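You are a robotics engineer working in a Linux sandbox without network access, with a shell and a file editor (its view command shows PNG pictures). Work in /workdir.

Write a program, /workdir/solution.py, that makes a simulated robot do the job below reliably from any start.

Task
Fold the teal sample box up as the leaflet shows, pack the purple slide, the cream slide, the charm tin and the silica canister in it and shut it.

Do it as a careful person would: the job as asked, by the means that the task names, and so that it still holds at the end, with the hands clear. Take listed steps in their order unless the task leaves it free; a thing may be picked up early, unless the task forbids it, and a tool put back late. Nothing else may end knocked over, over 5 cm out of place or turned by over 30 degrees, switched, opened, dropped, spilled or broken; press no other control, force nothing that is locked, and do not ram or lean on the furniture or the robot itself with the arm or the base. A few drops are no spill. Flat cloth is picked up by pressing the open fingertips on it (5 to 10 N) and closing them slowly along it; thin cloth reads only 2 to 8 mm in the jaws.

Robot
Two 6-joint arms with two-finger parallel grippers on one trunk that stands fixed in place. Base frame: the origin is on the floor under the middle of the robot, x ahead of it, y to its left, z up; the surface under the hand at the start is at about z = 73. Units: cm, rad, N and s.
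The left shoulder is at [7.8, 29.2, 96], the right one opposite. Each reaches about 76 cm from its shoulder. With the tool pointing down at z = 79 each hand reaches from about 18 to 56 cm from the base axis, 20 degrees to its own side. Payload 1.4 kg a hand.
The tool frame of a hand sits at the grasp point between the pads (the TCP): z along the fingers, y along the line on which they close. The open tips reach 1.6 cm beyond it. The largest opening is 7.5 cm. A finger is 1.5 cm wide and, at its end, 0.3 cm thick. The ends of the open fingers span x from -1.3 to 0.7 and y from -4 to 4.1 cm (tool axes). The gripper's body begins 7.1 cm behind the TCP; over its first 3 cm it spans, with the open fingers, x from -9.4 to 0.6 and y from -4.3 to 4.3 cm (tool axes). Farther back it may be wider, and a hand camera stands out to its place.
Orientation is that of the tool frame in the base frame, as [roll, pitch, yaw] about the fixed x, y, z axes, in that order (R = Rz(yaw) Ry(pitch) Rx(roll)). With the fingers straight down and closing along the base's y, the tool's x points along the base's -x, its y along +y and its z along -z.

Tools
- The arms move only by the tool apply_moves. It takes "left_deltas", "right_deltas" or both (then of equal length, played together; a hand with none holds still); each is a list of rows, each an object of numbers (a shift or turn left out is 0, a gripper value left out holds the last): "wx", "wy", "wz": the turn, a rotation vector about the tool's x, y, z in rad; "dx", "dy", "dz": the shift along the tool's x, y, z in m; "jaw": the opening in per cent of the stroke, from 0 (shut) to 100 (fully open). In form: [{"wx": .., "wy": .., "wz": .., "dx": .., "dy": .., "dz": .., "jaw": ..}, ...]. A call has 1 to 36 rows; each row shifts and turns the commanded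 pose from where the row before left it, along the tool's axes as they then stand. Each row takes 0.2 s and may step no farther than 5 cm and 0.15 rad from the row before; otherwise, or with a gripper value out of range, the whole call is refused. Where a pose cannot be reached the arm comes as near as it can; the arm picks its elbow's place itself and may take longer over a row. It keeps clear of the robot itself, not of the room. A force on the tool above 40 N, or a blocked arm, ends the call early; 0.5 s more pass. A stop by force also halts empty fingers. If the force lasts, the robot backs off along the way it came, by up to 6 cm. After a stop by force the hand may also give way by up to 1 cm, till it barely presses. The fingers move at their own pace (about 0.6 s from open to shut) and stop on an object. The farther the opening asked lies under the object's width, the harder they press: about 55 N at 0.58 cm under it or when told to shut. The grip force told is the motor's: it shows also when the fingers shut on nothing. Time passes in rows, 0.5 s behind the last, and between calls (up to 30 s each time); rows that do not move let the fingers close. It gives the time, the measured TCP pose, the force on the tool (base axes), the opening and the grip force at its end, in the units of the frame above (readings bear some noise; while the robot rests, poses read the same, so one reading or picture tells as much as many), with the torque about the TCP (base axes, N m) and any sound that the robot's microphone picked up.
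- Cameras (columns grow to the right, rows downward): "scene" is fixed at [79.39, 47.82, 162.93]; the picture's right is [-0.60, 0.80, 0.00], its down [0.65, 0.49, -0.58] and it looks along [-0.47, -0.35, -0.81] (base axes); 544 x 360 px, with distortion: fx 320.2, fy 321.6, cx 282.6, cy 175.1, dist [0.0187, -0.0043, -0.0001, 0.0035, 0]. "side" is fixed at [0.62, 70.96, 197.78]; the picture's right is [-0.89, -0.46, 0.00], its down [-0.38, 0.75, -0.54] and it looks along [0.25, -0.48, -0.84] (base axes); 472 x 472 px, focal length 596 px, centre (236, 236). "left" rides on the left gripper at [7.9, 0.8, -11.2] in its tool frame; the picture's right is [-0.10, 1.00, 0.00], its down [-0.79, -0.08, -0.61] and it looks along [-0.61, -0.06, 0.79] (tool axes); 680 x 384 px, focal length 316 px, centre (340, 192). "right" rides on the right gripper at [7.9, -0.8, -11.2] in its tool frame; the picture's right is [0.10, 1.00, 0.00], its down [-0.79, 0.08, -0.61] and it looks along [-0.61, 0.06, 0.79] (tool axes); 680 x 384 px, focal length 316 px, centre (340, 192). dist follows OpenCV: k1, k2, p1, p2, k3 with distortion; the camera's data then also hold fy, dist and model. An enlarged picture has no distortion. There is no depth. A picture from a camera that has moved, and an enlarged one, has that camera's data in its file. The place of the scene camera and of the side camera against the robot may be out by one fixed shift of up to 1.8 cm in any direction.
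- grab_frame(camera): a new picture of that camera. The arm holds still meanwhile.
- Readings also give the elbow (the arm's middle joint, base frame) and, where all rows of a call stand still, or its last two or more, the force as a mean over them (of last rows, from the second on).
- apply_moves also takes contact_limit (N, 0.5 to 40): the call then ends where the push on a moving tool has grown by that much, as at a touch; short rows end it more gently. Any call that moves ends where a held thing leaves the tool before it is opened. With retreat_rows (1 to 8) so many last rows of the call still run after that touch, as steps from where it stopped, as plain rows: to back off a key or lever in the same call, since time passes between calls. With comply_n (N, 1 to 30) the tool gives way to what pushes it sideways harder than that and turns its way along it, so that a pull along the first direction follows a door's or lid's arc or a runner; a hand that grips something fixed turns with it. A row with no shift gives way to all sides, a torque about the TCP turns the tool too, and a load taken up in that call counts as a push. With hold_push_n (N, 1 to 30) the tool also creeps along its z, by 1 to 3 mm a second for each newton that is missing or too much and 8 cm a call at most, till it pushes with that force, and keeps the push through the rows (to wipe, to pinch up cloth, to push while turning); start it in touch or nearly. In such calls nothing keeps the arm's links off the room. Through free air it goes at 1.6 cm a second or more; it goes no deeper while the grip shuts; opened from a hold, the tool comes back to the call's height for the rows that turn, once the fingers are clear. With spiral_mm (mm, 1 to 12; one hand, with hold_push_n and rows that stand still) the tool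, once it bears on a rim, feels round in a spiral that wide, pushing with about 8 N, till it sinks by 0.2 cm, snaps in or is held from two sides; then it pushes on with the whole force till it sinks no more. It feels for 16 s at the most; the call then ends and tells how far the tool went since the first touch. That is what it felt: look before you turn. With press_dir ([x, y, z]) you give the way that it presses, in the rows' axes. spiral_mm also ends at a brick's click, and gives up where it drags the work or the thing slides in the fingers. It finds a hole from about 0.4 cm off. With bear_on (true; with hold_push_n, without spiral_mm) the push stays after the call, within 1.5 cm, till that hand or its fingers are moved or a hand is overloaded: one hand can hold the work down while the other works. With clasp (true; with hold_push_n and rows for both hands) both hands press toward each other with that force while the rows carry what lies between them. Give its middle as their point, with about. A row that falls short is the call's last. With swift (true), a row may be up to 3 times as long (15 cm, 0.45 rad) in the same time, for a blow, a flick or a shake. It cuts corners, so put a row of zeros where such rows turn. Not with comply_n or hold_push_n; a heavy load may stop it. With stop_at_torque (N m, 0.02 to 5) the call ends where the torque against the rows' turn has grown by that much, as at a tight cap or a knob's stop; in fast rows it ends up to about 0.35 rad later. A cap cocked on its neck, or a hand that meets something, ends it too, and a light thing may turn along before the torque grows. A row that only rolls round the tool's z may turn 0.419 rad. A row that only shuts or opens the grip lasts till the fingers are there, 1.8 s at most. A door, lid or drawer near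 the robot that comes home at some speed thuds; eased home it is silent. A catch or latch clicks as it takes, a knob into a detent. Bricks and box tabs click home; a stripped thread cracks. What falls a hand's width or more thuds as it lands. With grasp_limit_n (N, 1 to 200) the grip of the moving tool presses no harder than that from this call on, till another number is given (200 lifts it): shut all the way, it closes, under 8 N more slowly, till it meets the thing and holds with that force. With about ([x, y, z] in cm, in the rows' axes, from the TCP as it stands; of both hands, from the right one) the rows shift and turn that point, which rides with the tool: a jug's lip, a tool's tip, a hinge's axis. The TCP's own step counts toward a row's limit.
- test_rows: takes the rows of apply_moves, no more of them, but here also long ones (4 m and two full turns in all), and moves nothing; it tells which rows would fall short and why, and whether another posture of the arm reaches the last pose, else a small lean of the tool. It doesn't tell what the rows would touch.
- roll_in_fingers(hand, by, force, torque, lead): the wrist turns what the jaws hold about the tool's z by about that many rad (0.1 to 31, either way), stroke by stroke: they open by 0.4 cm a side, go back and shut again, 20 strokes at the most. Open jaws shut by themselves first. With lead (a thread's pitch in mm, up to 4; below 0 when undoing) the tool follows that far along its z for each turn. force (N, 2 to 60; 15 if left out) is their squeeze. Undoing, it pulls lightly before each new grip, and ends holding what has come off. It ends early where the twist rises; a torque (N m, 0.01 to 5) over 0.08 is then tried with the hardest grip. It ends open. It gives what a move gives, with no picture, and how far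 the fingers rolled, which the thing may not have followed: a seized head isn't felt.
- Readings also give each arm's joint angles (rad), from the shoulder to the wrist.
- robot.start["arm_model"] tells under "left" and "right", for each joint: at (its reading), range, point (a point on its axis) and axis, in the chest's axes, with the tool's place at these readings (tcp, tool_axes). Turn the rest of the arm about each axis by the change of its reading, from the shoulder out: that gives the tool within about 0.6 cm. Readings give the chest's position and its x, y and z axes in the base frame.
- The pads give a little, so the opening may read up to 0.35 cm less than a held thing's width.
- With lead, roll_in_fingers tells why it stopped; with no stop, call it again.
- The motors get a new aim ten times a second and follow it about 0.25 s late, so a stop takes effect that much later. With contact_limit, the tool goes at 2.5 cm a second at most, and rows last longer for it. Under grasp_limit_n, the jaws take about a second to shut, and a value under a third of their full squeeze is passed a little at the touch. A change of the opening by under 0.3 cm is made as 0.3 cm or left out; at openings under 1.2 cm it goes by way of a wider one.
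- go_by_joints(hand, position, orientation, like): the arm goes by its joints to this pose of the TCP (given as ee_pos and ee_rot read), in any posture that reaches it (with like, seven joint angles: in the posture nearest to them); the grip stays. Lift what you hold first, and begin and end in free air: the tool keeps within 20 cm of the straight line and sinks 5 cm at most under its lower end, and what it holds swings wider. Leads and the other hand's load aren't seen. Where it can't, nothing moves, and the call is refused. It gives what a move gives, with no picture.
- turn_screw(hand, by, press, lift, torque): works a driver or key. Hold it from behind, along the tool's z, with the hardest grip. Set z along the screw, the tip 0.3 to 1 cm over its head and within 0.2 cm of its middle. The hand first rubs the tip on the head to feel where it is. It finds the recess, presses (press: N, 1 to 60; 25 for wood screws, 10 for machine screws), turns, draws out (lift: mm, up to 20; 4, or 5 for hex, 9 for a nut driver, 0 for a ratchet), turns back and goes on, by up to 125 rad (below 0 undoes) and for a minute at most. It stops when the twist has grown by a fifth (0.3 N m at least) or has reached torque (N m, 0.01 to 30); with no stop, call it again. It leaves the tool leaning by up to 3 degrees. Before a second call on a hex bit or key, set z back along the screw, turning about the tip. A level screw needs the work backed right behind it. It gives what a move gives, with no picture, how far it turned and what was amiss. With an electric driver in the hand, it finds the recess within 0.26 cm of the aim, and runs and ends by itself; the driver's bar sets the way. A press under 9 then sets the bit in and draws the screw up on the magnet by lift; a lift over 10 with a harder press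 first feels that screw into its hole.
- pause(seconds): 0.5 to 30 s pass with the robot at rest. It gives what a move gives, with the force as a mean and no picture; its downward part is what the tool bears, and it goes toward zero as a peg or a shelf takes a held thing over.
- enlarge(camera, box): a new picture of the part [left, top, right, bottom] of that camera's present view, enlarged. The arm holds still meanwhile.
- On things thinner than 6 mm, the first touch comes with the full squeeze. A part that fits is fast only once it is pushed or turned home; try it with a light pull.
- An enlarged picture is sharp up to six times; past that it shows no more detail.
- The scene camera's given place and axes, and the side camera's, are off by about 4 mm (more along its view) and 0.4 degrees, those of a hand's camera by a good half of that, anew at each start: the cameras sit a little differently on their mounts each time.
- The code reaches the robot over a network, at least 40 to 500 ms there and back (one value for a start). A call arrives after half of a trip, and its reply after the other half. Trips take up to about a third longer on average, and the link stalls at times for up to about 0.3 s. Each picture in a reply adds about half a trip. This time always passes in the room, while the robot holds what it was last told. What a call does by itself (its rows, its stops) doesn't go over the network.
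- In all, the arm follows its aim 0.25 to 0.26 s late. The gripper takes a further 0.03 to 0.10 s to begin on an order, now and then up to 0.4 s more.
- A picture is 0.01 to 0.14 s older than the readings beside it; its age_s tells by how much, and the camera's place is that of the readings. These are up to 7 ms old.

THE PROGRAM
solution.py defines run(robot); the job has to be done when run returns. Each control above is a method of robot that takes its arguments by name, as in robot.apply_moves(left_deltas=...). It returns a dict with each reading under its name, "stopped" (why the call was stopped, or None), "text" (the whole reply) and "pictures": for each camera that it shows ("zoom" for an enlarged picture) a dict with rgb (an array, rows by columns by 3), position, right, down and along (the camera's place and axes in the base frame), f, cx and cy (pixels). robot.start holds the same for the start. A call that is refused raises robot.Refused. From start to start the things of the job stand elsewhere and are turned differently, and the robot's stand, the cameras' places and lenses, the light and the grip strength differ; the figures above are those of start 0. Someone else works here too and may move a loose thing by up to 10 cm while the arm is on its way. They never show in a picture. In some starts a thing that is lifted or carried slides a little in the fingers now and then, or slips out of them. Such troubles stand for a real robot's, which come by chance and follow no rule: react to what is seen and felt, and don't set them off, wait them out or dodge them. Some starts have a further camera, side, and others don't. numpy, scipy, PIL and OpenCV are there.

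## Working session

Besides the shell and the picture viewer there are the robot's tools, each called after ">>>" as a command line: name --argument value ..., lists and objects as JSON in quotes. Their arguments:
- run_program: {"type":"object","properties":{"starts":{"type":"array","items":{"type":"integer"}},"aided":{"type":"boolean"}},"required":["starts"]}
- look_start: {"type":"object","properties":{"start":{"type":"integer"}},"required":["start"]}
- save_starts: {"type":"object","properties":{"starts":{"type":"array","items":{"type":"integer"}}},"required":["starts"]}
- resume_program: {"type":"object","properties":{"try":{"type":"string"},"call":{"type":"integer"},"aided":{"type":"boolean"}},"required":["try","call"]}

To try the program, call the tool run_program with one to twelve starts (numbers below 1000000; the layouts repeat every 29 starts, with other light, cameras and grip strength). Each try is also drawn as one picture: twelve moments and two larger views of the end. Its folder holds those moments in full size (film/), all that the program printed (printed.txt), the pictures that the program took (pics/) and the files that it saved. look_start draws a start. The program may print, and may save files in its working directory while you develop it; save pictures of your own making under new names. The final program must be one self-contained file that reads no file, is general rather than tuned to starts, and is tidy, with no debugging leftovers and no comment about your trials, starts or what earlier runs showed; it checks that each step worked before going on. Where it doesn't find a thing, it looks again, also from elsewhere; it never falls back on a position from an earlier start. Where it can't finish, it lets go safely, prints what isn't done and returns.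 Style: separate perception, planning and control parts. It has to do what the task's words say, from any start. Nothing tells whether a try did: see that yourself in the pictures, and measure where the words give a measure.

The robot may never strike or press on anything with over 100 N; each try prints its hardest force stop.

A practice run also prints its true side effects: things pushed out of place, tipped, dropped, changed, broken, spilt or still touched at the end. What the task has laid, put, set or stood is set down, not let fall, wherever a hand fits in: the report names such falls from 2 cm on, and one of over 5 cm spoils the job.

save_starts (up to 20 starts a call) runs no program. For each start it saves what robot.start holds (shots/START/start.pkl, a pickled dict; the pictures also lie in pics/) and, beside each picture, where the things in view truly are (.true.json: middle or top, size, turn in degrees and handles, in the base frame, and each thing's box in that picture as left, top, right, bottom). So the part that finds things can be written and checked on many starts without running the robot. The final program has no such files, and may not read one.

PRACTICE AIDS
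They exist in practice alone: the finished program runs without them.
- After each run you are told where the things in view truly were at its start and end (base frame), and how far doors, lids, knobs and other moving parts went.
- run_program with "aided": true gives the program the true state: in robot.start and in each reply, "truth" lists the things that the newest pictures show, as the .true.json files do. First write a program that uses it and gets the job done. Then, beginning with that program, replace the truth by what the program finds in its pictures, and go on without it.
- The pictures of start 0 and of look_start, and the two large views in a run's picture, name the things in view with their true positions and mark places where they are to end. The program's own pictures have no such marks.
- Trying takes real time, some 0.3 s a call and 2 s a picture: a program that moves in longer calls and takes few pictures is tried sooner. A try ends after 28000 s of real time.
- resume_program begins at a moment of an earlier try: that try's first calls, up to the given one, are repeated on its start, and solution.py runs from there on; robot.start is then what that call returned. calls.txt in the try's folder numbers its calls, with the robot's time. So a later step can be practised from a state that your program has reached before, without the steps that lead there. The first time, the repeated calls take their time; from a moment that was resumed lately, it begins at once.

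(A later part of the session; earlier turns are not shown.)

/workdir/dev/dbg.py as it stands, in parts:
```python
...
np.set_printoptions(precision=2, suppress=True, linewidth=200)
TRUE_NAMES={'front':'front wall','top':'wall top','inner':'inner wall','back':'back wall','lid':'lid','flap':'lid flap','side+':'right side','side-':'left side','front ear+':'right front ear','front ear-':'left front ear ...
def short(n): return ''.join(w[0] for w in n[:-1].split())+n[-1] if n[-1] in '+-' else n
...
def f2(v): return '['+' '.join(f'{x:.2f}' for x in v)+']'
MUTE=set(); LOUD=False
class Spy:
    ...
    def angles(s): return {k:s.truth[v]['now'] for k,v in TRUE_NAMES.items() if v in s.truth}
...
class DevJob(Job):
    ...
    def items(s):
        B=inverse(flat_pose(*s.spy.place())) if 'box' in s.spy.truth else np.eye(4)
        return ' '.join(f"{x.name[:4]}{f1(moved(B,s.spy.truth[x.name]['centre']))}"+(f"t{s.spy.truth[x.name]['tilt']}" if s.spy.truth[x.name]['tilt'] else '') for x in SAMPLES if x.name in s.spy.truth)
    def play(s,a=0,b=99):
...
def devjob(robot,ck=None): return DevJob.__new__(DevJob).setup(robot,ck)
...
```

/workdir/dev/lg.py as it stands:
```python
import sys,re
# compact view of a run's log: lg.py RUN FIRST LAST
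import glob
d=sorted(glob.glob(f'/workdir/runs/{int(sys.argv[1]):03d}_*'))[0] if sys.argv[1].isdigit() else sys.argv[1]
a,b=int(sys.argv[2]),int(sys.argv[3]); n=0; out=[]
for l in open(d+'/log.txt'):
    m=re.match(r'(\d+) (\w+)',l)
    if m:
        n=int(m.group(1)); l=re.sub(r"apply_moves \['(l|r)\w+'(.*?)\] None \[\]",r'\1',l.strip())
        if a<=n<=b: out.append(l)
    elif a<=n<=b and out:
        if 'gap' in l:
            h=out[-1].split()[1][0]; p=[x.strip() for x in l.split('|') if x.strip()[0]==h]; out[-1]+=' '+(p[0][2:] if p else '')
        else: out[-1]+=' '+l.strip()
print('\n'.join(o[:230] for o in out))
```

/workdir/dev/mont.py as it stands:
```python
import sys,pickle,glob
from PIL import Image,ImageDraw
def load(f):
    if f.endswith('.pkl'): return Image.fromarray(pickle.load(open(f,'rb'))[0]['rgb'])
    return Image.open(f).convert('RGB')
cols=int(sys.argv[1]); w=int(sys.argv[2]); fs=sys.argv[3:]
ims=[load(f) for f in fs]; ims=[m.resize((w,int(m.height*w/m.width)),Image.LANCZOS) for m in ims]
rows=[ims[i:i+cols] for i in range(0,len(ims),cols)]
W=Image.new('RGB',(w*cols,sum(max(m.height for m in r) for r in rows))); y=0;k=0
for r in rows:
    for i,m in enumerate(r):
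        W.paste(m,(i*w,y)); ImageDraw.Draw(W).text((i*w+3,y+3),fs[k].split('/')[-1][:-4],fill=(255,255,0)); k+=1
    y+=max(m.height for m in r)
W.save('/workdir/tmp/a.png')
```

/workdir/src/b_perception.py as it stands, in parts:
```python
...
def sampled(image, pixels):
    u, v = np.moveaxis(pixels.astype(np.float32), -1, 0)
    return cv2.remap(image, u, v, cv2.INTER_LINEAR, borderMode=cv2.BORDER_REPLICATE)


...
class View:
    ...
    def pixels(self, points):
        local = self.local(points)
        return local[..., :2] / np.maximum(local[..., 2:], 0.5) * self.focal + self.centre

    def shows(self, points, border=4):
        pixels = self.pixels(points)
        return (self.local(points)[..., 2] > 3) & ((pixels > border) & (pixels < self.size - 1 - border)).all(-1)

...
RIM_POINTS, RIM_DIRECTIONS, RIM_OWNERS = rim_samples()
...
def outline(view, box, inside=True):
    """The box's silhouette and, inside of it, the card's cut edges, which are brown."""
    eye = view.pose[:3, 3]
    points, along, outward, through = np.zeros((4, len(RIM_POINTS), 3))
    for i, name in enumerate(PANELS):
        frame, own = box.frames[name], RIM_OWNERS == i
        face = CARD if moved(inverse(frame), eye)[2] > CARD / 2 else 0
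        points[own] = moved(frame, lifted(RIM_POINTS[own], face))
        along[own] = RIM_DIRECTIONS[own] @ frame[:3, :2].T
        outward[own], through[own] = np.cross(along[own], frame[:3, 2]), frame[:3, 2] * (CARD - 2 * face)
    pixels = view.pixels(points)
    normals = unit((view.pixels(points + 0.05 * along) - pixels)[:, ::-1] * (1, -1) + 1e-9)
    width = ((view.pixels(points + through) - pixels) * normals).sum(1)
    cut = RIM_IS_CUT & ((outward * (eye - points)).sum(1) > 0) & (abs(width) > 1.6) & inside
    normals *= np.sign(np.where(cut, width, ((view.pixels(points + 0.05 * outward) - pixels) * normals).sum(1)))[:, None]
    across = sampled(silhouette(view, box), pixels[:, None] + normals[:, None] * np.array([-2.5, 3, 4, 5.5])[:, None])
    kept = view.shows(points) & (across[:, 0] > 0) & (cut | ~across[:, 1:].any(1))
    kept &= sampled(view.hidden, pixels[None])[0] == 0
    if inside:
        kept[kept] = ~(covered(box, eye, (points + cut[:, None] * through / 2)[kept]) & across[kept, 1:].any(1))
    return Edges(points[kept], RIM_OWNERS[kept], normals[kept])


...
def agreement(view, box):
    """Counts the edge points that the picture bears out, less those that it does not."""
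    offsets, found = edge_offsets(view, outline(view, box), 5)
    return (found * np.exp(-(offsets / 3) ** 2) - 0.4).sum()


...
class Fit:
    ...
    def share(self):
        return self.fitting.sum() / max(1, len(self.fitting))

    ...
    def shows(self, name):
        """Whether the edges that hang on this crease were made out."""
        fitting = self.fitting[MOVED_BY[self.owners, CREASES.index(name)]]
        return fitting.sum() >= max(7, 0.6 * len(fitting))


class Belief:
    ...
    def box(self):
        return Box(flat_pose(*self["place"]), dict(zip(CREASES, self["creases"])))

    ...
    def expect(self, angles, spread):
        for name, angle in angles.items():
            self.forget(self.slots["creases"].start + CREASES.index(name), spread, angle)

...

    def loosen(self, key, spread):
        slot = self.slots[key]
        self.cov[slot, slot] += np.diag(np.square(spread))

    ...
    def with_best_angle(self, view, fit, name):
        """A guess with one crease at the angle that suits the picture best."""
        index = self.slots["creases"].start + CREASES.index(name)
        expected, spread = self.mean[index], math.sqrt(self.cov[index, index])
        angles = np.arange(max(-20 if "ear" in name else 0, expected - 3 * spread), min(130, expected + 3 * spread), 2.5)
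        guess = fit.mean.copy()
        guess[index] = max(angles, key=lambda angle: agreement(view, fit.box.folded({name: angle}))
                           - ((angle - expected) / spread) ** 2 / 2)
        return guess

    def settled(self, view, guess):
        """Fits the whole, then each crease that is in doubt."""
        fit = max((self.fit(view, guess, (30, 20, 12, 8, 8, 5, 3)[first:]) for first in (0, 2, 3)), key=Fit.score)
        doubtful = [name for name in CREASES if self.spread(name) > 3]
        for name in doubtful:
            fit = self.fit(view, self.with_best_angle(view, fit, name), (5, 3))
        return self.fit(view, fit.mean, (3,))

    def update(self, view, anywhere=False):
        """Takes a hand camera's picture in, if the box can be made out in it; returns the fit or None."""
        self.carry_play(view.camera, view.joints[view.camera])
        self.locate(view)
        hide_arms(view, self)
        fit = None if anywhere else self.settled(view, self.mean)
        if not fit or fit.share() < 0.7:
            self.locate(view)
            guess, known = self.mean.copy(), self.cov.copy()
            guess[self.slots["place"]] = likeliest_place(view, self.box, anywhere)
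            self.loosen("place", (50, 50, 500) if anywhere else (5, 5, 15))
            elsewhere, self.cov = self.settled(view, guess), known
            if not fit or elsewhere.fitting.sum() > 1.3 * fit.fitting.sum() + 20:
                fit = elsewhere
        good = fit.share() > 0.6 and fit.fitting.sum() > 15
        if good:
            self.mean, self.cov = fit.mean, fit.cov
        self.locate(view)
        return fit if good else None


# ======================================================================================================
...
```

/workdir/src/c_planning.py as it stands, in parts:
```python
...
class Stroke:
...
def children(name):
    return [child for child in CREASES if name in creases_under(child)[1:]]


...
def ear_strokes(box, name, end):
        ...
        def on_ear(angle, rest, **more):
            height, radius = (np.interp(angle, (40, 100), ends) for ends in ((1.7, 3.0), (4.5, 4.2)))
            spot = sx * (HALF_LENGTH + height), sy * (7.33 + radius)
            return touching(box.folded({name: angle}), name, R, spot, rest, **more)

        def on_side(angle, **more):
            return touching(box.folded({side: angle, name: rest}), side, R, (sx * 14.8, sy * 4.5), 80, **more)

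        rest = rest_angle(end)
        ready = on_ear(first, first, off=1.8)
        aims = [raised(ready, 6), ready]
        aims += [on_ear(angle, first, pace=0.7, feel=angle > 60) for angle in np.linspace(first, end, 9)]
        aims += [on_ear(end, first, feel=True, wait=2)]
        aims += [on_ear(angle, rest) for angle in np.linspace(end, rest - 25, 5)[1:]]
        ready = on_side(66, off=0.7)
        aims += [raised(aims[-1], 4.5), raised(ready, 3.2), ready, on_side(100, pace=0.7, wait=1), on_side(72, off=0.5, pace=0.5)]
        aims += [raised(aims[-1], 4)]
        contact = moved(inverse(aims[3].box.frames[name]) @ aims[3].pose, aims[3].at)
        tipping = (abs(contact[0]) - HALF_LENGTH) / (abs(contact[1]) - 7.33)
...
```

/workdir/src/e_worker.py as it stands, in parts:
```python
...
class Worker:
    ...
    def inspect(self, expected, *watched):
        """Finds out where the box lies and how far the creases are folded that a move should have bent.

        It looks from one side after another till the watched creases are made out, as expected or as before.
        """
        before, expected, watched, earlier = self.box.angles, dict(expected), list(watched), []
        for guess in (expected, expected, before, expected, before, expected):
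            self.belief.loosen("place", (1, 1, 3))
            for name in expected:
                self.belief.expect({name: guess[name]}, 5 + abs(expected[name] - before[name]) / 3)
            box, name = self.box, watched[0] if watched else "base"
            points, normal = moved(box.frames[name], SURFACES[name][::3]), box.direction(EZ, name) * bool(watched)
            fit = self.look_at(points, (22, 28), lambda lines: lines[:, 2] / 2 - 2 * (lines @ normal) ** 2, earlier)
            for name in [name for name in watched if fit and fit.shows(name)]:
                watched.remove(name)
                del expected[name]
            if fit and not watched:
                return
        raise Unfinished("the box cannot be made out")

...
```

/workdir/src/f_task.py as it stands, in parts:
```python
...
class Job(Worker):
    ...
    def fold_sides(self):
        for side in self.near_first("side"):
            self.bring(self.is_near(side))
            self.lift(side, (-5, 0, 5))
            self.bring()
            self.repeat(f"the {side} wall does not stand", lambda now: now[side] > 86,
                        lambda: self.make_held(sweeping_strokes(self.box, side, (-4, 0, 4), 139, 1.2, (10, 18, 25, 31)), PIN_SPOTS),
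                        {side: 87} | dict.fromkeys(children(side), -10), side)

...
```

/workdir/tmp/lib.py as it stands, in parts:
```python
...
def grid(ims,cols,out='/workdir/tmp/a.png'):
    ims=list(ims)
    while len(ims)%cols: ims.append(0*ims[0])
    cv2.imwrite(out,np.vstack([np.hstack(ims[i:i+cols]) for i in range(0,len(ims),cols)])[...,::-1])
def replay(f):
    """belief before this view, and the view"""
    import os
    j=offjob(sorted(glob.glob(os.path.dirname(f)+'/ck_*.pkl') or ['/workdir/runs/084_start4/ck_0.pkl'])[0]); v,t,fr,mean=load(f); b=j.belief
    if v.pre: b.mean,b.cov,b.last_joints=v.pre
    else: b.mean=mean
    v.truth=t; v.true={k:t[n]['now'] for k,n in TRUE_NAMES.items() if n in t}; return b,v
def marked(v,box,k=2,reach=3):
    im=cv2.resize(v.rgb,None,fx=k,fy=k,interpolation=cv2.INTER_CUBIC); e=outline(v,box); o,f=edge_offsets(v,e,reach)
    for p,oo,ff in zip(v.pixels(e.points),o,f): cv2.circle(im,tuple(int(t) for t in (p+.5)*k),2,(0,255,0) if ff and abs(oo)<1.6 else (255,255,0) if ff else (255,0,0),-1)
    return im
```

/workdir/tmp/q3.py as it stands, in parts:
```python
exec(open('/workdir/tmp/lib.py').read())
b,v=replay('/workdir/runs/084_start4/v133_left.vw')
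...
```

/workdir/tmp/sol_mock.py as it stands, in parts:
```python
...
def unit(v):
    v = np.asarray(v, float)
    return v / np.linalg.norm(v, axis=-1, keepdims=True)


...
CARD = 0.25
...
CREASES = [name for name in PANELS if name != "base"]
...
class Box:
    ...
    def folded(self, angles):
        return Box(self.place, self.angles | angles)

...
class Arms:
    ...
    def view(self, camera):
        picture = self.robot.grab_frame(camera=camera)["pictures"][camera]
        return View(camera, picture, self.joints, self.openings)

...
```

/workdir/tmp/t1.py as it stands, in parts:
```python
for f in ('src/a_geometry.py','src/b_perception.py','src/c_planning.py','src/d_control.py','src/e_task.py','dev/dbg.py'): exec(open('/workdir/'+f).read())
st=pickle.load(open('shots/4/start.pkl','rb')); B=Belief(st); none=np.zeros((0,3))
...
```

```bash
cd /workdir && python3 dev/lg.py 85 87 240 | grep -v " test " | cut -c1-200 | grep -v "^[0-9]* [lr] .* F\[.*w7.5$" | tail -110
```

```text
87 LOOK right 0.91 n80 err[-1.0 0.0 1.0] 87 ## SIGHT charm tin [27.0 -33.1 0.0] [27.1 -33.0 74.1 13.0 0.0]
87 CK 1 87 ## STEP the side walls 87 ## TRY the side+ cannot be raised ('side+',) 1
89 r [41.2 5.8 -179.0] gap 0.4 1d F[0.2 -0.1 0.8] w7.49
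90 LOOK right 0.84 n54 err[-1.0 0.0 1.0]
91 r [41.2 5.8 -179.0] gap 6.4 9d F[-1.8 -0.2 24.5] w7.49
92 r [40.9 5.8 -179.0] s+=24 gap 6.2 2d F[-2.9 -0.3 24.9] w6.5
93 r [40.9 5.7 -179.0] s+=6 gap 4.4 6d F[3.4 2.7 17.6] w7.46
94 r [41.2 5.8 -179.0] s+=37 gap 5.5 5d F[-3.6 -1.5 16.1] w5.49
95 r [41.4 5.8 -179.0] s+=14 gap 0.2 0d F[3.6 4.0 -2.6] w7.49
96 r [41.4 5.8 -179.0] s+=14 gap 0.3 1d F[2.7 -0.7 1.1] w7.49
99 LOOK left 0.95 n232 err[-1.3 0.1 1.3] 99 ## TRY the side+ wall does not stand ('side+',) 1
102 l [41.4 5.8 -179.0] s+=14 gap 0.3 0d F[0.2 -0.1 1.6] w6.0
103 LOOK left 0.96 n189 err[-1.3 0.0 1.2]
104 l [41.4 5.8 -179.0] top=1 s+=14 gap 8.4 15d F[-1.3 0.0 22.4] w5.98 104 ## BEGIN right m=-0.22 p=[12.5 4.1 2.7] z=[-0.17 -0.26 -0.95] x=[-0.04 0.97 -0.25]
105 r [41.4 5.8 -179.0] top=1 s+=14 gap 0.3 0d F[0.2 -0.2 1.3] w7.49
106 LOOK right 0.95 n108 err[-1.2 0.2 1.5]
107 r [41.4 5.8 -179.0] t1 front=1 top=1 back=-1 s+=47 fe-=1 gap 2.6 5d F[-5.5 -0.3 -1.3] w7.5 feel push 1.4 lag 1.58 give 0.77
108 r [41.4 5.8 -179.0] top=1 s+=73 fe-=1 gap 2.7 6d F[-5.3 -3.2 1.8] w7.5 feel push 2.8 lag 0.60 give 0.82
109 r [41.4 5.8 -179.0] top=1 s+=95 fe-=1 gap 2.3 5d F[-1.1 3.4 -0.4] w7.5 feel push 3.7 lag -0.30 give 0.76
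110 r [41.4 5.8 -179.0] top=1 s+=108 fe-=1 gap 1.9 4d F[-3.6 -1.4 0.4] w7.5 feel push 3.4 lag -0.19 give 0.64
111 r [41.4 5.8 -179.0] top=1 s+=122 fe-=1 gap 1.4 3d F[-2.5 -1.7 2.8] w7.5 feel push 3.2 lag -0.05 give 0.47
112 r [41.4 5.8 -179.0] top=1 s+=135 fe+=-1 fe-=1 gap 1.1 1d F[-3.2 -2.1 5.7] w7.5 feel push 3.1 lag 0.17 give 0.32
113 r [41.4 5.8 -179.0] top=1 s+=136 fe+=-2 fe-=1 be+=-1 gap 1.1 2d F[-3.9 -2.1 3.5] w7.5 feel push 3.5 lag 0.14 give 0.32
115 r [41.4 5.8 -179.0] top=1 s+=86 fe+=-12 fe-=1 be+=-12 gap 0.4 0d F[-0.4 -0.8 -0.3] w7.49
116 r [41.4 5.8 -179.0] top=1 s+=86 fe+=-12 fe-=1 be+=-12 gap 0.3 0d F[0.8 0.2 -1.1] w7.49
117 l [41.4 5.7 -179.0] top=1 s+=86 fe+=-12 fe-=1 be+=-12 gap 0.3 0d F[0.7 -0.4 -1.8] w6.0
120 LOOK left 0.76 n211 err[-0.8 0.2 0.8] fe+-5/-12 be+-0/-12 120 ## TRY the side+ wall does not stand ('side+',) 2
123 l [41.4 5.7 -179.0] top=1 s+=86 fe+=-12 fe-=1 be+=-12 gap 0.5 1d F[0.2 0.4 0.7] w6.0
124 LOOK left 0.86 n124 err[-1.0 0.3 1.1] fe+-6/-12 be+-0/-12
125 l [41.4 5.7 -179.0] top=1 s+=86 fe+=-12 fe-=1 be+=-12 gap 7.5 12d F[-0.5 0.2 22.2] w5.98 125 ## BEGIN right m=0.00 p=[8.3 5.2 7.6] z=[-0.34 0.00 -0.94] x=[0.00 1.00 0.00]
126 r [41.4 5.7 -179.0] top=1 s+=86 fe+=-12 fe-=1 be+=-12 gap 0.4 0d F[-1.5 -2.4 0.0] w7.49
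127 LOOK right 0.60 n136 err[-0.0 1.3 0.4] fe+-5/-12 be+-0/-12
128 r [41.4 5.7 -179.0] top=1 s+=91 fe+=-12 fe-=1 be+=-12 gap 0.4 1d F[-2.1 -1.3 0.5] w7.5 feel push 0.1 lag 0.27 give 0.67
129 r [41.4 5.7 -179.0] top=1 s+=96 fe+=-12 fe-=1 be+=-12 gap 0.5 1d F[-2.3 -1.9 -0.2] w7.5 feel push 0.5 lag 0.23 give 0.65
130 r [41.4 5.7 -179.0] top=1 s+=101 fe+=-12 fe-=1 be+=-12 gap 0.7 1d F[-1.1 -0.9 -1.4] w7.5 feel push 0.8 lag 0.17 give 0.62
131 r [41.4 5.7 -179.0] top=1 s+=109 fe+=-12 fe-=1 be+=-12 gap 0.7 1d F[1.3 5.1 -0.5] w7.5 feel push 1.2 lag 0.00 give 0.58
132 r [41.4 5.7 -179.0] top=1 s+=111 fe+=-12 fe-=1 be+=-12 gap 1.0 2d F[-1.6 -1.3 1.2] w7.5 feel push 1.3 lag 0.25 give 0.53
133 r [41.4 5.7 -179.0] top=1 s+=119 fe+=-12 fe-=1 be+=-12 gap 1.1 2d F[-2.6 -1.9 0.6] w7.5 feel push 1.8 lag 0.06 give 0.48
134 r [41.4 5.7 -179.0] top=1 s+=125 fe+=-12 fe-=1 be+=-12 gap 1.1 2d F[-2.8 -1.0 0.0] w7.5 feel push 2.1 lag 0.07 give 0.42
135 r [41.4 5.7 -179.0] top=1 s+=132 fe+=-12 fe-=1 be+=-12 gap 1.1 2d F[-2.9 -2.6 -0.5] w7.5 feel push 2.4 lag 0.05 give 0.37
136 r [41.4 5.7 -179.0] top=1 s+=138 fe+=-12 fe-=1 be+=-12 gap 1.1 2d F[-4.1 -2.3 0.5] w7.5 feel push 2.6 lag 0.01 give 0.31
137 r [41.4 5.7 -179.0] top=1 s+=141 fe+=-13 fe-=1 be+=-13 gap 1.2 2d F[-2.2 1.4 1.7] w7.5 feel push 2.8 lag 0.32 give 0.27
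138 r [41.4 5.7 -179.0] top=1 s+=142 fe+=-16 fe-=1 be+=-16 gap 1.3 3d F[-2.4 1.1 3.1] w7.5 feel push 3.6 lag 0.19 give 0.27
140 r [41.4 5.7 -179.0] top=1 s+=90 fe+=-23 fe-=1 be+=-23 gap 0.5 1d F[0.8 0.5 -1.8] w7.49
141 r [41.4 5.7 -179.0] top=1 s+=90 fe+=-23 fe-=1 be+=-23 gap 0.4 1d F[0.2 -0.0 -0.2] w7.49
142 l [41.4 5.7 -179.0] top=1 s+=90 fe+=-23 fe-=1 be+=-23 gap 0.4 0d F[-1.1 0.4 -1.6] w6.0
145 LOOK left -1.00 n0 err[-0.0 1.3 0.4] s+87/90 fe+-10/-23 be+-10/-23
148 LOOK left 0.90 n187 err[-1.2 0.2 1.6] fe+-1/-23 148 ## TRY the side- cannot be raised ('side-',) 1
152 LOOK left 0.92 n98 err[-1.0 0.1 1.5] fe+-1/-23
153 l [41.4 5.7 -179.0] top=1 s+=90 fe+=-23 fe-=1 be+=-23? gap 10.3 10d F[-4.8 0.9 26.0] w7.49
154 l [41.5 5.7 -179.0] top=1 s+=90 s-=27 fe+=-23 fe-=1 be+=-23? gap 13.6 21d F[1.7 -1.0 27.1] w7.18
155 l [41.4 5.7 -178.0] top=1 s+=90 s-=8 fe+=-23 fe-=1 be+=-23? gap 7.1 8d F[-1.4 0.0 17.9] w7.49
156 l [40.8 5.6 -178.0] top=1 s+=90 s-=40 fe+=-23 fe-=1 be+=-23? gap 11.7 20d F[0.1 -1.1 17.9] w5.46
157 l [40.2 5.5 -177.0] top=1 s+=89 s-=15 fe+=-23? fe-=1 be+=-23? gap 0.3 1d F[-3.1 1.2 -0.2] w7.46
159 l [40.2 5.5 -177.0] top=1 s+=89 s-=15 fe+=-23 fe-=1 be+=-23? gap 0.3 1d F[1.5 -0.1 0.2] w7.46
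160 LOOK left 0.99 n126 err[-0.5 -0.0 1.6] fe+-1/-23 160 ## TRY the side- wall does not stand ('side-',) 1
161 l [40.2 5.5 -177.0] top=1 s+=89 s-=15? fe+=-23 fe-=1 be+=-23 gap 0.5 1d F[2.2 0.1 0.9] w7.46
163 r [40.2 5.5 -177.0] top=1? s+=89 s-=15 fe+=-23? fe-=1? be+=-23 gap 0.6 1d F[0.3 0.0 1.1] w5.98
164 LOOK right 0.80 n118 err[-0.7 0.0 1.4]
165 r [40.2 5.5 -177.0] top=1? s+=89 s-=15 fe+=-23? fe-=1? be+=-23 gap 10.8 18d F[-1.1 -1.8 23.2] w5.98 165 ## BEGIN left m=-0.99 p=[-12.4 -4.1 2.1] z=[-0.00 0.26 -0.97] x=[0.00 -0.97 -0.26]
166 l [40.2 5.5 -177.0] top=1 s+=89? s-=15 fe+=-23? fe-=1 be+=-23 gap 0.2 0d F[1.5 -0.3 0.8] w7.46
167 LOOK left 0.95 n139 err[-0.8 0.0 1.4]
168 l [40.2 5.5 -177.0] t3 top=1 back=2 s+=89? s-=49 fe+=-23? fe-=1 be+=-23 gap 2.3 5d F[8.0 -2.5 -2.4] w7.49 feel push 1.4 lag 1.42 give 0.55
169 l [40.2 5.5 -177.0] top=1 s+=89? s-=72 fe+=-23? fe-=1 be+=-23 gap 3.1 7d F[5.6 0.2 1.6] w7.49 feel push 3.2 lag 0.78 give 0.77
170 l [40.2 5.5 -177.0] top=1 s+=89? s-=95 fe+=-23? fe-=1 be+=-23 gap 3.4 8d F[0.9 2.5 3.0] w7.49 feel push 4.2 lag -0.14 give 0.97
171 l [40.2 5.5 -177.0] top=1 s+=89? s-=120 fe+=-23? fe-=1 be+=-23 gap 2.9 7d F[5.8 -1.5 2.7] w7.47 feel push 4.1 lag -0.89 give 1.07
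172 l [40.2 5.5 -177.0] top=1 s+=89? s-=131 fe+=-23? be+=-23 be-=-6 gap 2.7 6d F[3.7 -1.2 3.1] w7.47 feel push 3.6 lag -0.57 give 1.06
173 l [40.2 5.5 -177.0] top=1 s+=89 s-=135 fe+=-23? be+=-23? be-=-11 gap 3.0 6d F[3.9 -0.3 5.6] w7.47 feel push 3.2 lag 0.32 give 0.95
174 l [40.2 5.5 -177.0] top=1 s+=89 s-=135 fe+=-23? fe-=-1 be+=-23? be-=-11 gap 3.1 7d F[1.7 0.6 4.5] w7.47 feel push 3.4 lag 0.25 give 0.95
176 l [40.2 5.5 -177.0] top=1 s+=89? s-=87 fe+=-23? fe-=-11 be+=-23 be-=-11 gap 1.1 1d F[-4.8 1.9 -0.3] w7.46
177 l [40.2 5.5 -177.0] top=1 s+=89? s-=87 fe+=-23? fe-=-11 be+=-23 be-=-11 gap 1.0 1d F[0.1 -0.6 -0.6] w7.46
178 l [40.2 5.5 -177.0] top=1? s+=89 s-=87 fe+=-23? fe-=-11? be+=-23 be-=-11 gap 0.5 1d F[1.4 -0.1 -0.1] w7.46
179 r [40.2 5.5 -177.0] top=1? s+=89 s-=87 fe+=-23? fe-=-11 be+=-23 be-=-11 gap 0.6 0d F[-2.1 -0.5 -1.5] w5.98
180 r [40.2 5.5 -177.0] top=1 s+=89 s-=87? fe+=-23 fe-=-11 be+=-23 be-=-11? gap 0.4 1d F[1.4 0.1 -0.4] w7.49
182 l [40.2 5.5 -177.0] top=1 s+=89 s-=87 fe+=-23? fe-=-11 be+=-23 be-=-11 gap 0.6 0d F[-2.5 3.3 -0.5] w7.46
183 l [40.2 5.5 -177.0] top=1 s+=89 s-=87 fe+=-23? fe-=-11 be+=-23 be-=-11 gap 0.2 0d F[-3.4 3.9 -0.8] w7.46
184 LOOK left 0.85 n150 err[-0.9 0.0 1.6] fe--7/-11
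184 CK 2 184 ## STEP the ears 184 ## TRY the box cannot be slid into reach () 1
185 l [40.2 5.5 -177.0] top=1 s+=89 s-=87? fe+=-23 fe-=-11 be+=-23 be-=-11? gap 0.5 1d F[1.2 -0.1 0.2] w7.46
187 l [40.2 5.5 -177.0] top=1 s+=89 s-=87 fe+=-23 fe-=-11 be+=-23 be-=-11? gap 0.5 1d F[0.2 0.3 0.7] w0.0
188 LOOK left 1.00 n67 err[-1.0 0.0 1.5] fe+-1/-23 fe--7/-11 188 ## BEGIN right m=0.00 p=[0.9 21.9 2.0] z=[0.17 -0.01 -0.98] x=[0.98 -0.08 0.17]
189 r [40.2 5.5 -177.0] top=1 s+=89? s-=87? fe+=-23 fe-=-11 be+=-23? be-=-11? gap 0.3 1d F[-1.8 -0.7 0.5] w0.0
190 LOOK right 0.97 n76 err[-0.9 0.0 1.6] fe+-1/-23 fe--7/-11
191 l [41.0 6.3 -179.0] s+=89? s-=87? fe+=-23 fe-=-11 be+=-23? be-=-11? gap 0.4 1d F[-0.7 -0.7 -0.5] w0.0
192 l [41.0 6.3 -179.0] s+=89 s-=86 fe+=-23? fe-=-11? be+=-23 be-=-11 gap 0.4 1d F[2.1 -0.3 0.9] w7.49
195 LOOK right 0.89 n174 err[-0.7 0.3 0.9] fe+-1/-23 195 ## TRY the front ear+ does not stay in ('front ear+', 'side+') 1
198 r [41.0 6.3 -179.0] s+=89 s-=86 fe+=-23 fe-=-11? be+=-23 be-=-11 gap 0.3 1d F[0.7 0.4 0.6] w6.0
199 LOOK right 0.76 n84 err[-0.8 0.3 1.0] fe+-1/-23
200 r [41.0 6.3 -179.0] s+=89 s-=86 fe+=-23 fe-=-11? be+=-23 be-=-11 gap 7.9 13d F[-0.2 -0.5 21.1] w5.98 200 ## BEGIN left m=-0.25 p=[12.9 -12.7 2.9] z=[-0.07 0.59 -0.81] x=[0.69 0.61 0.38]
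201 l [41.0 6.3 -179.0] s+=89 s-=86 fe+=-23 fe-=-11? be+=-23 be-=-11 gap 0.5 1d F[-0.1 0.3 1.6] w0.0
202 LOOK left -1.00 n0 err[-0.8 0.3 1.0] fe+-1/-23
203 l [41.8 5.4 -179.0] s+=80 s-=86 fe+=-28 fe-=-11? be+=-23 be-=-11 gap 7.6 19d F[-14.5 14.4 20.0] w0.0 feel push 0.7 lag 3.85 give 0.35
204 l [42.8 4.1 180.0] s+=92 s-=86 fe+=-58 fe-=-11? be+=-23 be-=-11 gap 7.7 19d F[-10.7 10.9 11.9] w0.0 feel push 8.5 lag -0.10 give 0.21
205 l [42.9 4.1 180.0] s+=107 s-=86 fe+=-94 fe-=-11? be+=-23 be-=-11 gap 5.0 14d F[-6.4 1.5 8.0] w0.0 feel push 8.2 lag -4.19 give 0.17
206 l [42.9 4.1 180.0] s+=107 s-=86 fe+=-104 fe-=-11? be+=-23 be-=-11 gap 6.6 18d F[-5.4 0.5 9.4] w0.0 feel push 0.2 lag -4.97 give 0.28
207 l [43.0 4.2 179.0] s+=107 s-=86 fe+=-126 fe-=-11? be+=-23 be-=-11 gap 5.1 14d F[-3.1 -2.9 6.7] w0.0 feel push 0.1 lag -4.29 give 0.48
208 l [43.1 4.3 179.0] s+=107 s-=86 fe+=-137 fe-=-11? be+=-23 be-=-11 gap 3.9 11d F[-5.7 -4.2 8.2] w0.0 feel push 0.9 lag -1.93 give 0.52
209 l [43.1 4.3 179.0] s+=107 s-=86 fe+=-139 fe-=-11? be+=-23 be-=-11 gap 4.0 11d F[-4.8 -3.8 7.2] w0.0 feel push 0.3 lag -1.81 give 0.53
210 l [43.6 4.7 175.0] s+=94 s-=86 fe+=-54 fe-=-11? be+=-23 be-=-11 gap 0.5 2d F[-2.1 2.9 4.6] w0.0
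211 l [43.6 4.7 175.0] s+=87 s-=86 fe+=-60 fe-=-11? be+=-23 be-=-11 gap 0.4 1d F[0.1 -0.1 -0.8] w0.0
213 r [43.3 4.9 175.0] s+=87 s-=86 fe+=-60 fe-=-11? be+=-23 be-=-11 gap 0.6 1d F[-0.2 0.6 -0.4] w6.0
217 LOOK left 0.92 n248 err[-1.1 0.0 0.9] fe+97/-60
220 LOOK left 0.75 n70 err[-1.2 0.2 0.9] fe+93/-60
223 LOOK left 0.71 n170 err[-1.0 0.1 1.1] fe+-0/-60
226 LOOK left 0.82 n224 err[-1.0 0.2 0.7] fe+93/-60
230 LOOK right 0.77 n75 err[-0.9 0.3 0.8] fe+1/-60
234 LOOK left 0.84 n270 err[-1.1 0.0 0.6] fe+-1/-60
```

```bash
cd /workdir && cat tmp/lib.py && python3 dev/mont.py 2 680 runs/085_start4/v120_left.jpg runs/085_start4/v145_left.jpg runs/085_start4/v148_left.jpg runs/085_start4/v202_left.jpg
```

```text
import sys,glob,pickle,time
exec(''.join(open(f).read() for f in sorted(glob.glob('/workdir/src/[a-z]_*.py'))+['/workdir/dev/dbg.py']))
def start(s): return pickle.load(open(f'/workdir/shots/{s}/start.pkl','rb'))
sys.path.insert(0,'/workdir/tmp'); from lay import truth as true_things
def load(f):
    cam,told,focal,centre,rgb,joints,openings,truth,fresh,mean,*pre=pickle.load(open(f,'rb'))
    v=View(cam,dict(rgb=rgb,f=focal,cx=centre[0]+.5,cy=centre[1]+.5,position=told[:3,3],right=told[:3,0],down=told[:3,1],along=told[:3,2]),joints,openings)
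    v.pre=pre[0] if pre else None
    return v,truth,fresh,mean
def views(folder,own=True):
    """views located with the belief at the time (own) or after the survey"""
    ck=pickle.load(open(folder+'/ck_survey.pkl','rb')); b=Belief(start(0)); b.arms={h:Kinematics(ck['start'],h) for h in HANDS}; out=[]
    for f in sorted(glob.glob(folder+'/v*.vw')):
        v,t,fr,mean=load(f); v.n=int(f.split('/v')[-1][:3]); b.mean=(mean if own or v.n>ck['n'] else ck['mean']).copy(); b.last_joints=dict(v.joints); b.locate(v); hide_arms(v,b); v.truth=t; v.box=b.box; v.survey=v.n<=ck['n']; out.append(v)
    return out
def grid(ims,cols,out='/workdir/tmp/a.png'):
    ims=list(ims)
    while len(ims)%cols: ims.append(0*ims[0])
    cv2.imwrite(out,np.vstack([np.hstack(ims[i:i+cols]) for i in range(0,len(ims),cols)])[...,::-1])
def replay(f):
    """belief before this view, and the view"""
    import os
    j=offjob(sorted(glob.glob(os.path.dirname(f)+'/ck_*.pkl') or ['/workdir/runs/084_start4/ck_0.pkl'])[0]); v,t,fr,mean=load(f); b=j.belief
    if v.pre: b.mean,b.cov,b.last_joints=v.pre
    else: b.mean=mean
    v.truth=t; v.true={k:t[n]['now'] for k,n in TRUE_NAMES.items() if n in t}; return b,v
def marked(v,box,k=2,reach=3):
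    im=cv2.resize(v.rgb,None,fx=k,fy=k,interpolation=cv2.INTER_CUBIC); e=outline(v,box); o,f=edge_offsets(v,e,reach)
    for p,oo,ff in zip(v.pixels(e.points),o,f): cv2.circle(im,tuple(int(t) for t in (p+.5)*k),2,(0,255,0) if ff and abs(oo)<1.6 else (255,255,0) if ff else (255,0,0),-1)
    return im
```

View /workdir/tmp/a.png

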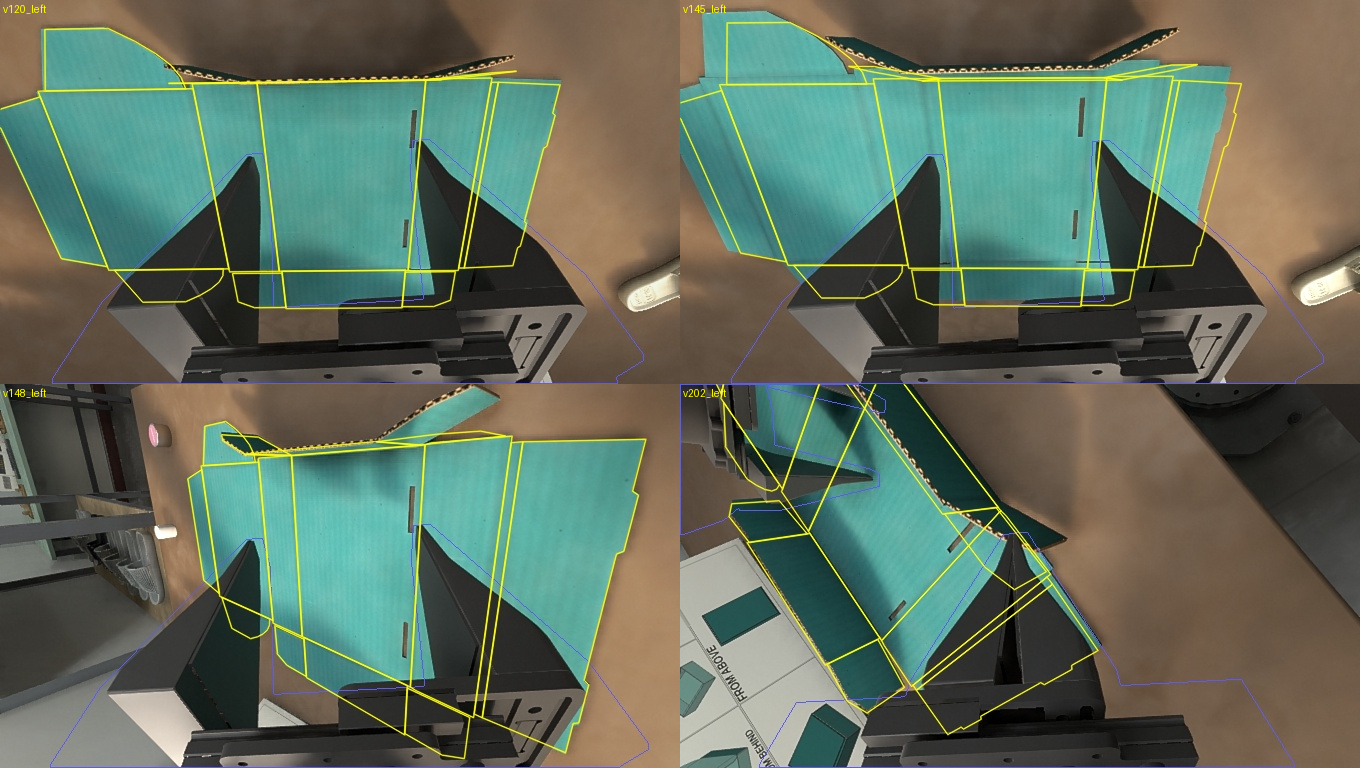

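```bash
cd /workdir && cat > tmp/q4.py <<'E'
exec(open('/workdir/tmp/lib.py').read())
ims=[]
for n in ('120_left','127_right'):
    b,v=replay(f'runs/085_start4/v{n}.vw')
    fit=b.update(v); print(n,fit and fit.share(), {k:round(a) for k,a in b.box.angles.items() if abs(a)>2}, b['place'])
    ims.append(marked(v,b.box)[0:420])
    if n[:3]=='120':
        for name in ('front ear+','back ear+'):
            print(name,[ (a,round(agreement(v,b.box.folded({name:a}))-agreement(v,b.box),1)) for a in range(-24,6,3)])
        print('side',[ (a,round(agreement(v,b.box.folded({'side+':a,'front ear+':-12,'back ear+':-12}))-agreement(v,b.box),1)) for a in range(78,96,2)])
        ims.append(marked(v,b.box.folded({'side+':86,'front ear+':-12,'back ear+':-12}))[0:260])
grid(ims,1)
E
python3 tmp/q4.py
```

```text
120_left 0.7617328519855595 {'side+': 84, 'front ear+': -5} [ 40.58   5.94 181.82]
front ear+ [(-24, np.float64(-13.0)), (-21, np.float64(-10.8)), (-18, np.float64(-9.0)), (-15, np.float64(-10.8)), (-12, np.float64(-9.1)), (-9, np.float64(-5.4)), (-6, np.float64(0.6)), (-3, np.float64(-0.2)), (0, np.float64(-4.8)), (3, np.float64(-5.5))]
back ear+ [(-24, np.float64(-20.2)), (-21, np.float64(-18.3)), (-18, np.float64(-15.2)), (-15, np.float64(-10.4)), (-12, np.float64(-7.1)), (-9, np.float64(-14.6)), (-6, np.float64(-16.9)), (-3, np.float64(-8.4)), (0, np.float64(-0.3)), (3, np.float64(0.6))]
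side [(78, np.float64(-76.9)), (80, np.float64(-78.1)), (82, np.float64(-68.0)), (84, np.float64(-39.9)), (86, np.float64(-50.9)), (88, np.float64(-67.9)), (90, np.float64(-71.0)), (92, np.float64(-71.1)), (94, np.float64(-71.4))]
127_right 0.6044444444444445 {'side+': 85, 'front ear+': -5} [ 41.36   7.04 181.44]
```

View /workdir/tmp/a.png

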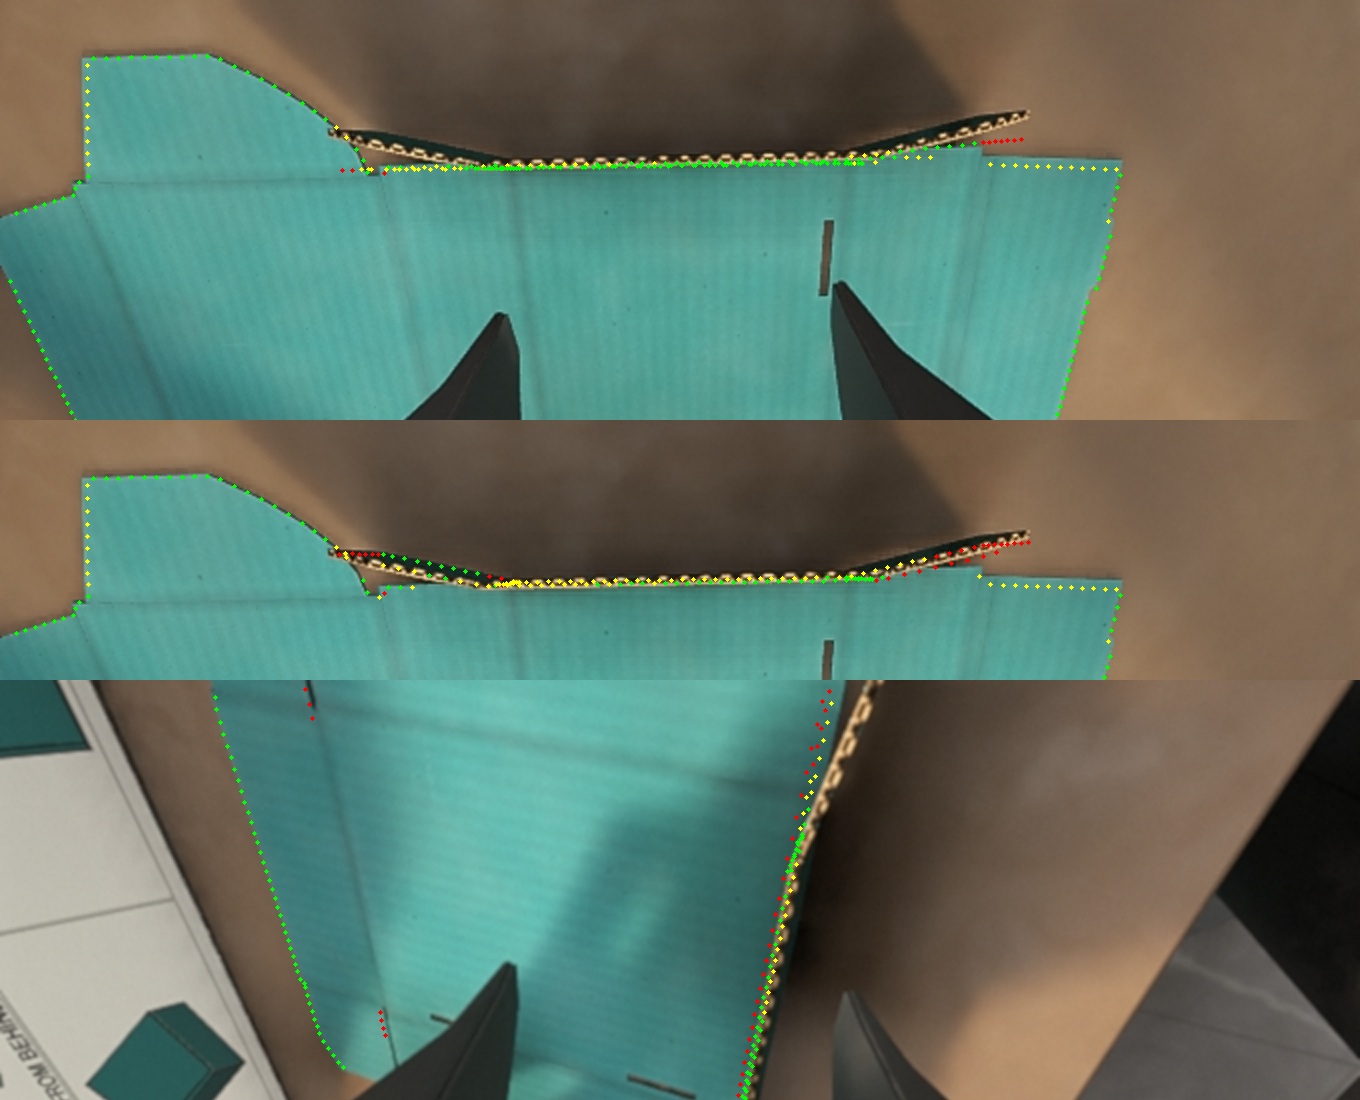

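```bash
cd /workdir && python3 - <<'E'
import re
def sub(f,a,b,n=1):
    s=open(f).read(); assert s.count(a)>=1,(f,a); open(f,'w').write(s.replace(a,b) if n==0 else s.replace(a,b,n))
P='src/b_perception.py'
sub(P,'''    points, along, outward, through = np.zeros((4, len(RIM_POINTS), 3))
''','''    points, along, outward, through = np.zeros((4, len(RIM_POINTS), 3))
''')
sub(P,'''    kept &= sampled(view.hidden, pixels[None])[0] == 0
''','''    kept &= (sampled(view.hidden, pixels[None])[0] == 0) & (abs((unit(eye - points) * through).sum(1)) > 0.1 * CARD)
''')
sub(P,'''max(-20 if "ear" in name else 0, expected''','''max(-40 if "ear" in name else 0, expected''')
sub(P,'''        if good:
            self.mean, self.cov = fit.mean, fit.cov
''','''        if good:
            unseen = {name: (self.box.angles[name], self.spread(name)) for name in self.doubtful() if not fit.shows(name)}
            self.mean, self.cov = fit.mean, fit.cov
            for name, (angle, spread) in unseen.items():
                self.expect({name: angle}, spread)
''')
sub(P,'''        doubtful = [name for name in CREASES if self.spread(name) > 3]
        for name in doubtful:
''','''        for name in self.doubtful():
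''')
sub(P,'''    def loosen(self, key, spread):''','''    def doubtful(self):
        return [name for name in CREASES if self.spread(name) > 3]

    def loosen(self, key, spread):''')
sub(P,'''if not fit or elsewhere.fitting.sum() > 1.3 * fit.fitting.sum() + 20:''','''if not fit or elsewhere.share() > 0.75 and elsewhere.fitting.sum() > 1.3 * fit.fitting.sum() + 20:''')
W='src/e_worker.py'
sub(W,'''lambda lines: lines[:, 2] / 2 - 2 * (lines @ normal) ** 2''','''lambda lines: lines[:, 2] / 2 - 6 * (abs(lines @ normal) - 0.42) ** 2''')
C='src/c_planning.py'
sub(C,'''        ready = on_ear(first, first, off=1.8)
''','''        ready = on_ear(first - 20, first, off=1.5)
''')
T='src/f_task.py'
sub(T,'now[side] > 86,','now[side] > 84.5,')
sub(T,'dict.fromkeys(children(side), -10)','dict.fromkeys(children(side), -14)')
D='dev/dbg.py'
sub(D,'''        return fit
    def sync''','''        if CHEAT:
            wrong={n:t[n] for n in t if TRUE_NAMES[n] in s.spy.fresh and abs(t[n]-s.box.angles[n])>max(4,2*s.belief.spread(n))}
            if wrong: s.belief.expect(wrong,1); s.tally.append('~'+','.join(short(n) for n in wrong)+f'@{s.spy.n}')
        return fit
    def sync''')
sub(D,'MUTE=set(); LOUD=False','MUTE=set(); LOUD=False; CHEAT=False')
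E
cat > dev/cheat.py <<'E'
CHEAT=True
def run(robot):
    devjob(robot).play()
E
python3 tmp/q4.py | cut -c1-100; cat dev/mock.py | head -80
```

```text
120_left 0.7654320987654321 {'side+': 87, 'front ear+': -10, 'back ear+': -10} [ 40.57   5.92 181.73
front ear+ [(-24, np.float64(-10.5)), (-21, np.float64(-9.4)), (-18, np.float64(-9.0)), (-15, np.flo
back ear+ [(-24, np.float64(-6.0)), (-21, np.float64(-4.0)), (-18, np.float64(-0.0)), (-15, np.float
side [(78, np.float64(-25.3)), (80, np.float64(-14.3)), (82, np.float64(-14.8)), (84, np.float64(-0.
127_right 0.6126126126126126 {'side+': 85, 'front ear+': -5} [ 40.4    6.04 182.17]
"""kinematic stub: python3 dev/mock.py START  runs solution.py's run() on it (no physics, no real pictures)"""
import sys,os,pickle,json,glob,time
sys.path.insert(0,'/workdir/tmp'); from lay import truth
exec(open(os.environ.get('SOL','/workdir/solution.py')).read())
class Stub:
    class Refused(Exception): pass
    def __init__(s,n):
        s.start=pickle.load(open(f'/workdir/shots/{n}/start.pkl','rb')); s.start['truth']=list(truth(n).values())
        s.b=Belief(s.start); s.P={h:read_pose(s.start,h) for h in HANDS}; s.w=dict.fromkeys(HANDS,7.5); s.rows=0
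    def reading(s):
        r={'stopped':None,'text':''}
        for h in HANDS: r|={h+'_ee_pos':s.P[h][:3,3],h+'_ee_rot':Rotation.from_matrix(s.P[h][:3,:3]).as_euler('xyz'),h+'_gripper_width':s.w[h],h+'_ft_force':np.zeros(3),h+'_grasp_force':0}
        return r
    def apply_moves(s,**k):
        for h in HANDS:
            rows=k.get(h+'_deltas') or []; assert len(rows)<=36; s.rows+=len(rows)
            for r in rows:
                d=np.array([r.get(x,0) for x in('dx','dy','dz')])*100; w=np.array([r.get(x,0) for x in('wx','wy','wz')])
                assert np.linalg.norm(d)<=5 and np.linalg.norm(w)<=.15,(d,w)
                s.P[h]=s.P[h]@pose(d,turned(w)); s.w[h]=r.get('jaw',s.w[h]/.075)*.075
                m=s.b.arms[h].solve(s.P[h])[1]
                if m<-0.005: print('MOCK out of reach',h,s.P[h][:3,3],m); return s.reading()|{'text':'out of reach'}
        return s.reading()
    def test_rows(s,**k):
        assert all(len(v)<=36 for v in k.values()); return {}
    def pause(s,**k): return s.reading()
    def grab_frame(s,camera):
        p=dict(s.start['pictures'][camera])
        if camera in HANDS:
            T=s.P[camera]@s.b.cameras[camera]; p|=dict(position=T[:3,3],right=T[:3,0],down=T[:3,1],along=T[:3,2])
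        return {'pictures':{camera:p,'zoom':p}}
    def enlarge(s,camera,box): return s.grab_frame(camera)
class Any:
    fitting=np.ones(99)
    def share(s): return 1
    def shows(s,n): return True
def mock_look(s,hand,anywhere=False):
    s.view=s.arms.view(hand); s.belief.locate(s.view)
    if anywhere: s.belief.forget(s.belief.slots['place'],(.1,.1,.1),s.spy.place())
    s.belief.expect(s.box.angles,.5)
    return Any()
DevJob.look=mock_look
if os.path.exists('/workdir/dev/mock_more.py'): exec(open('/workdir/dev/mock_more.py').read())
os.makedirs('/workdir/tmp/mock',exist_ok=True); os.chdir('/workdir/tmp/mock')
for n in map(int,sys.argv[1:]):
    t=time.time(); r=Stub(n); LAYOUT=n; run(r); print('mock',n,'rows',r.rows,f'{time.time()-t:.0f}s')
```

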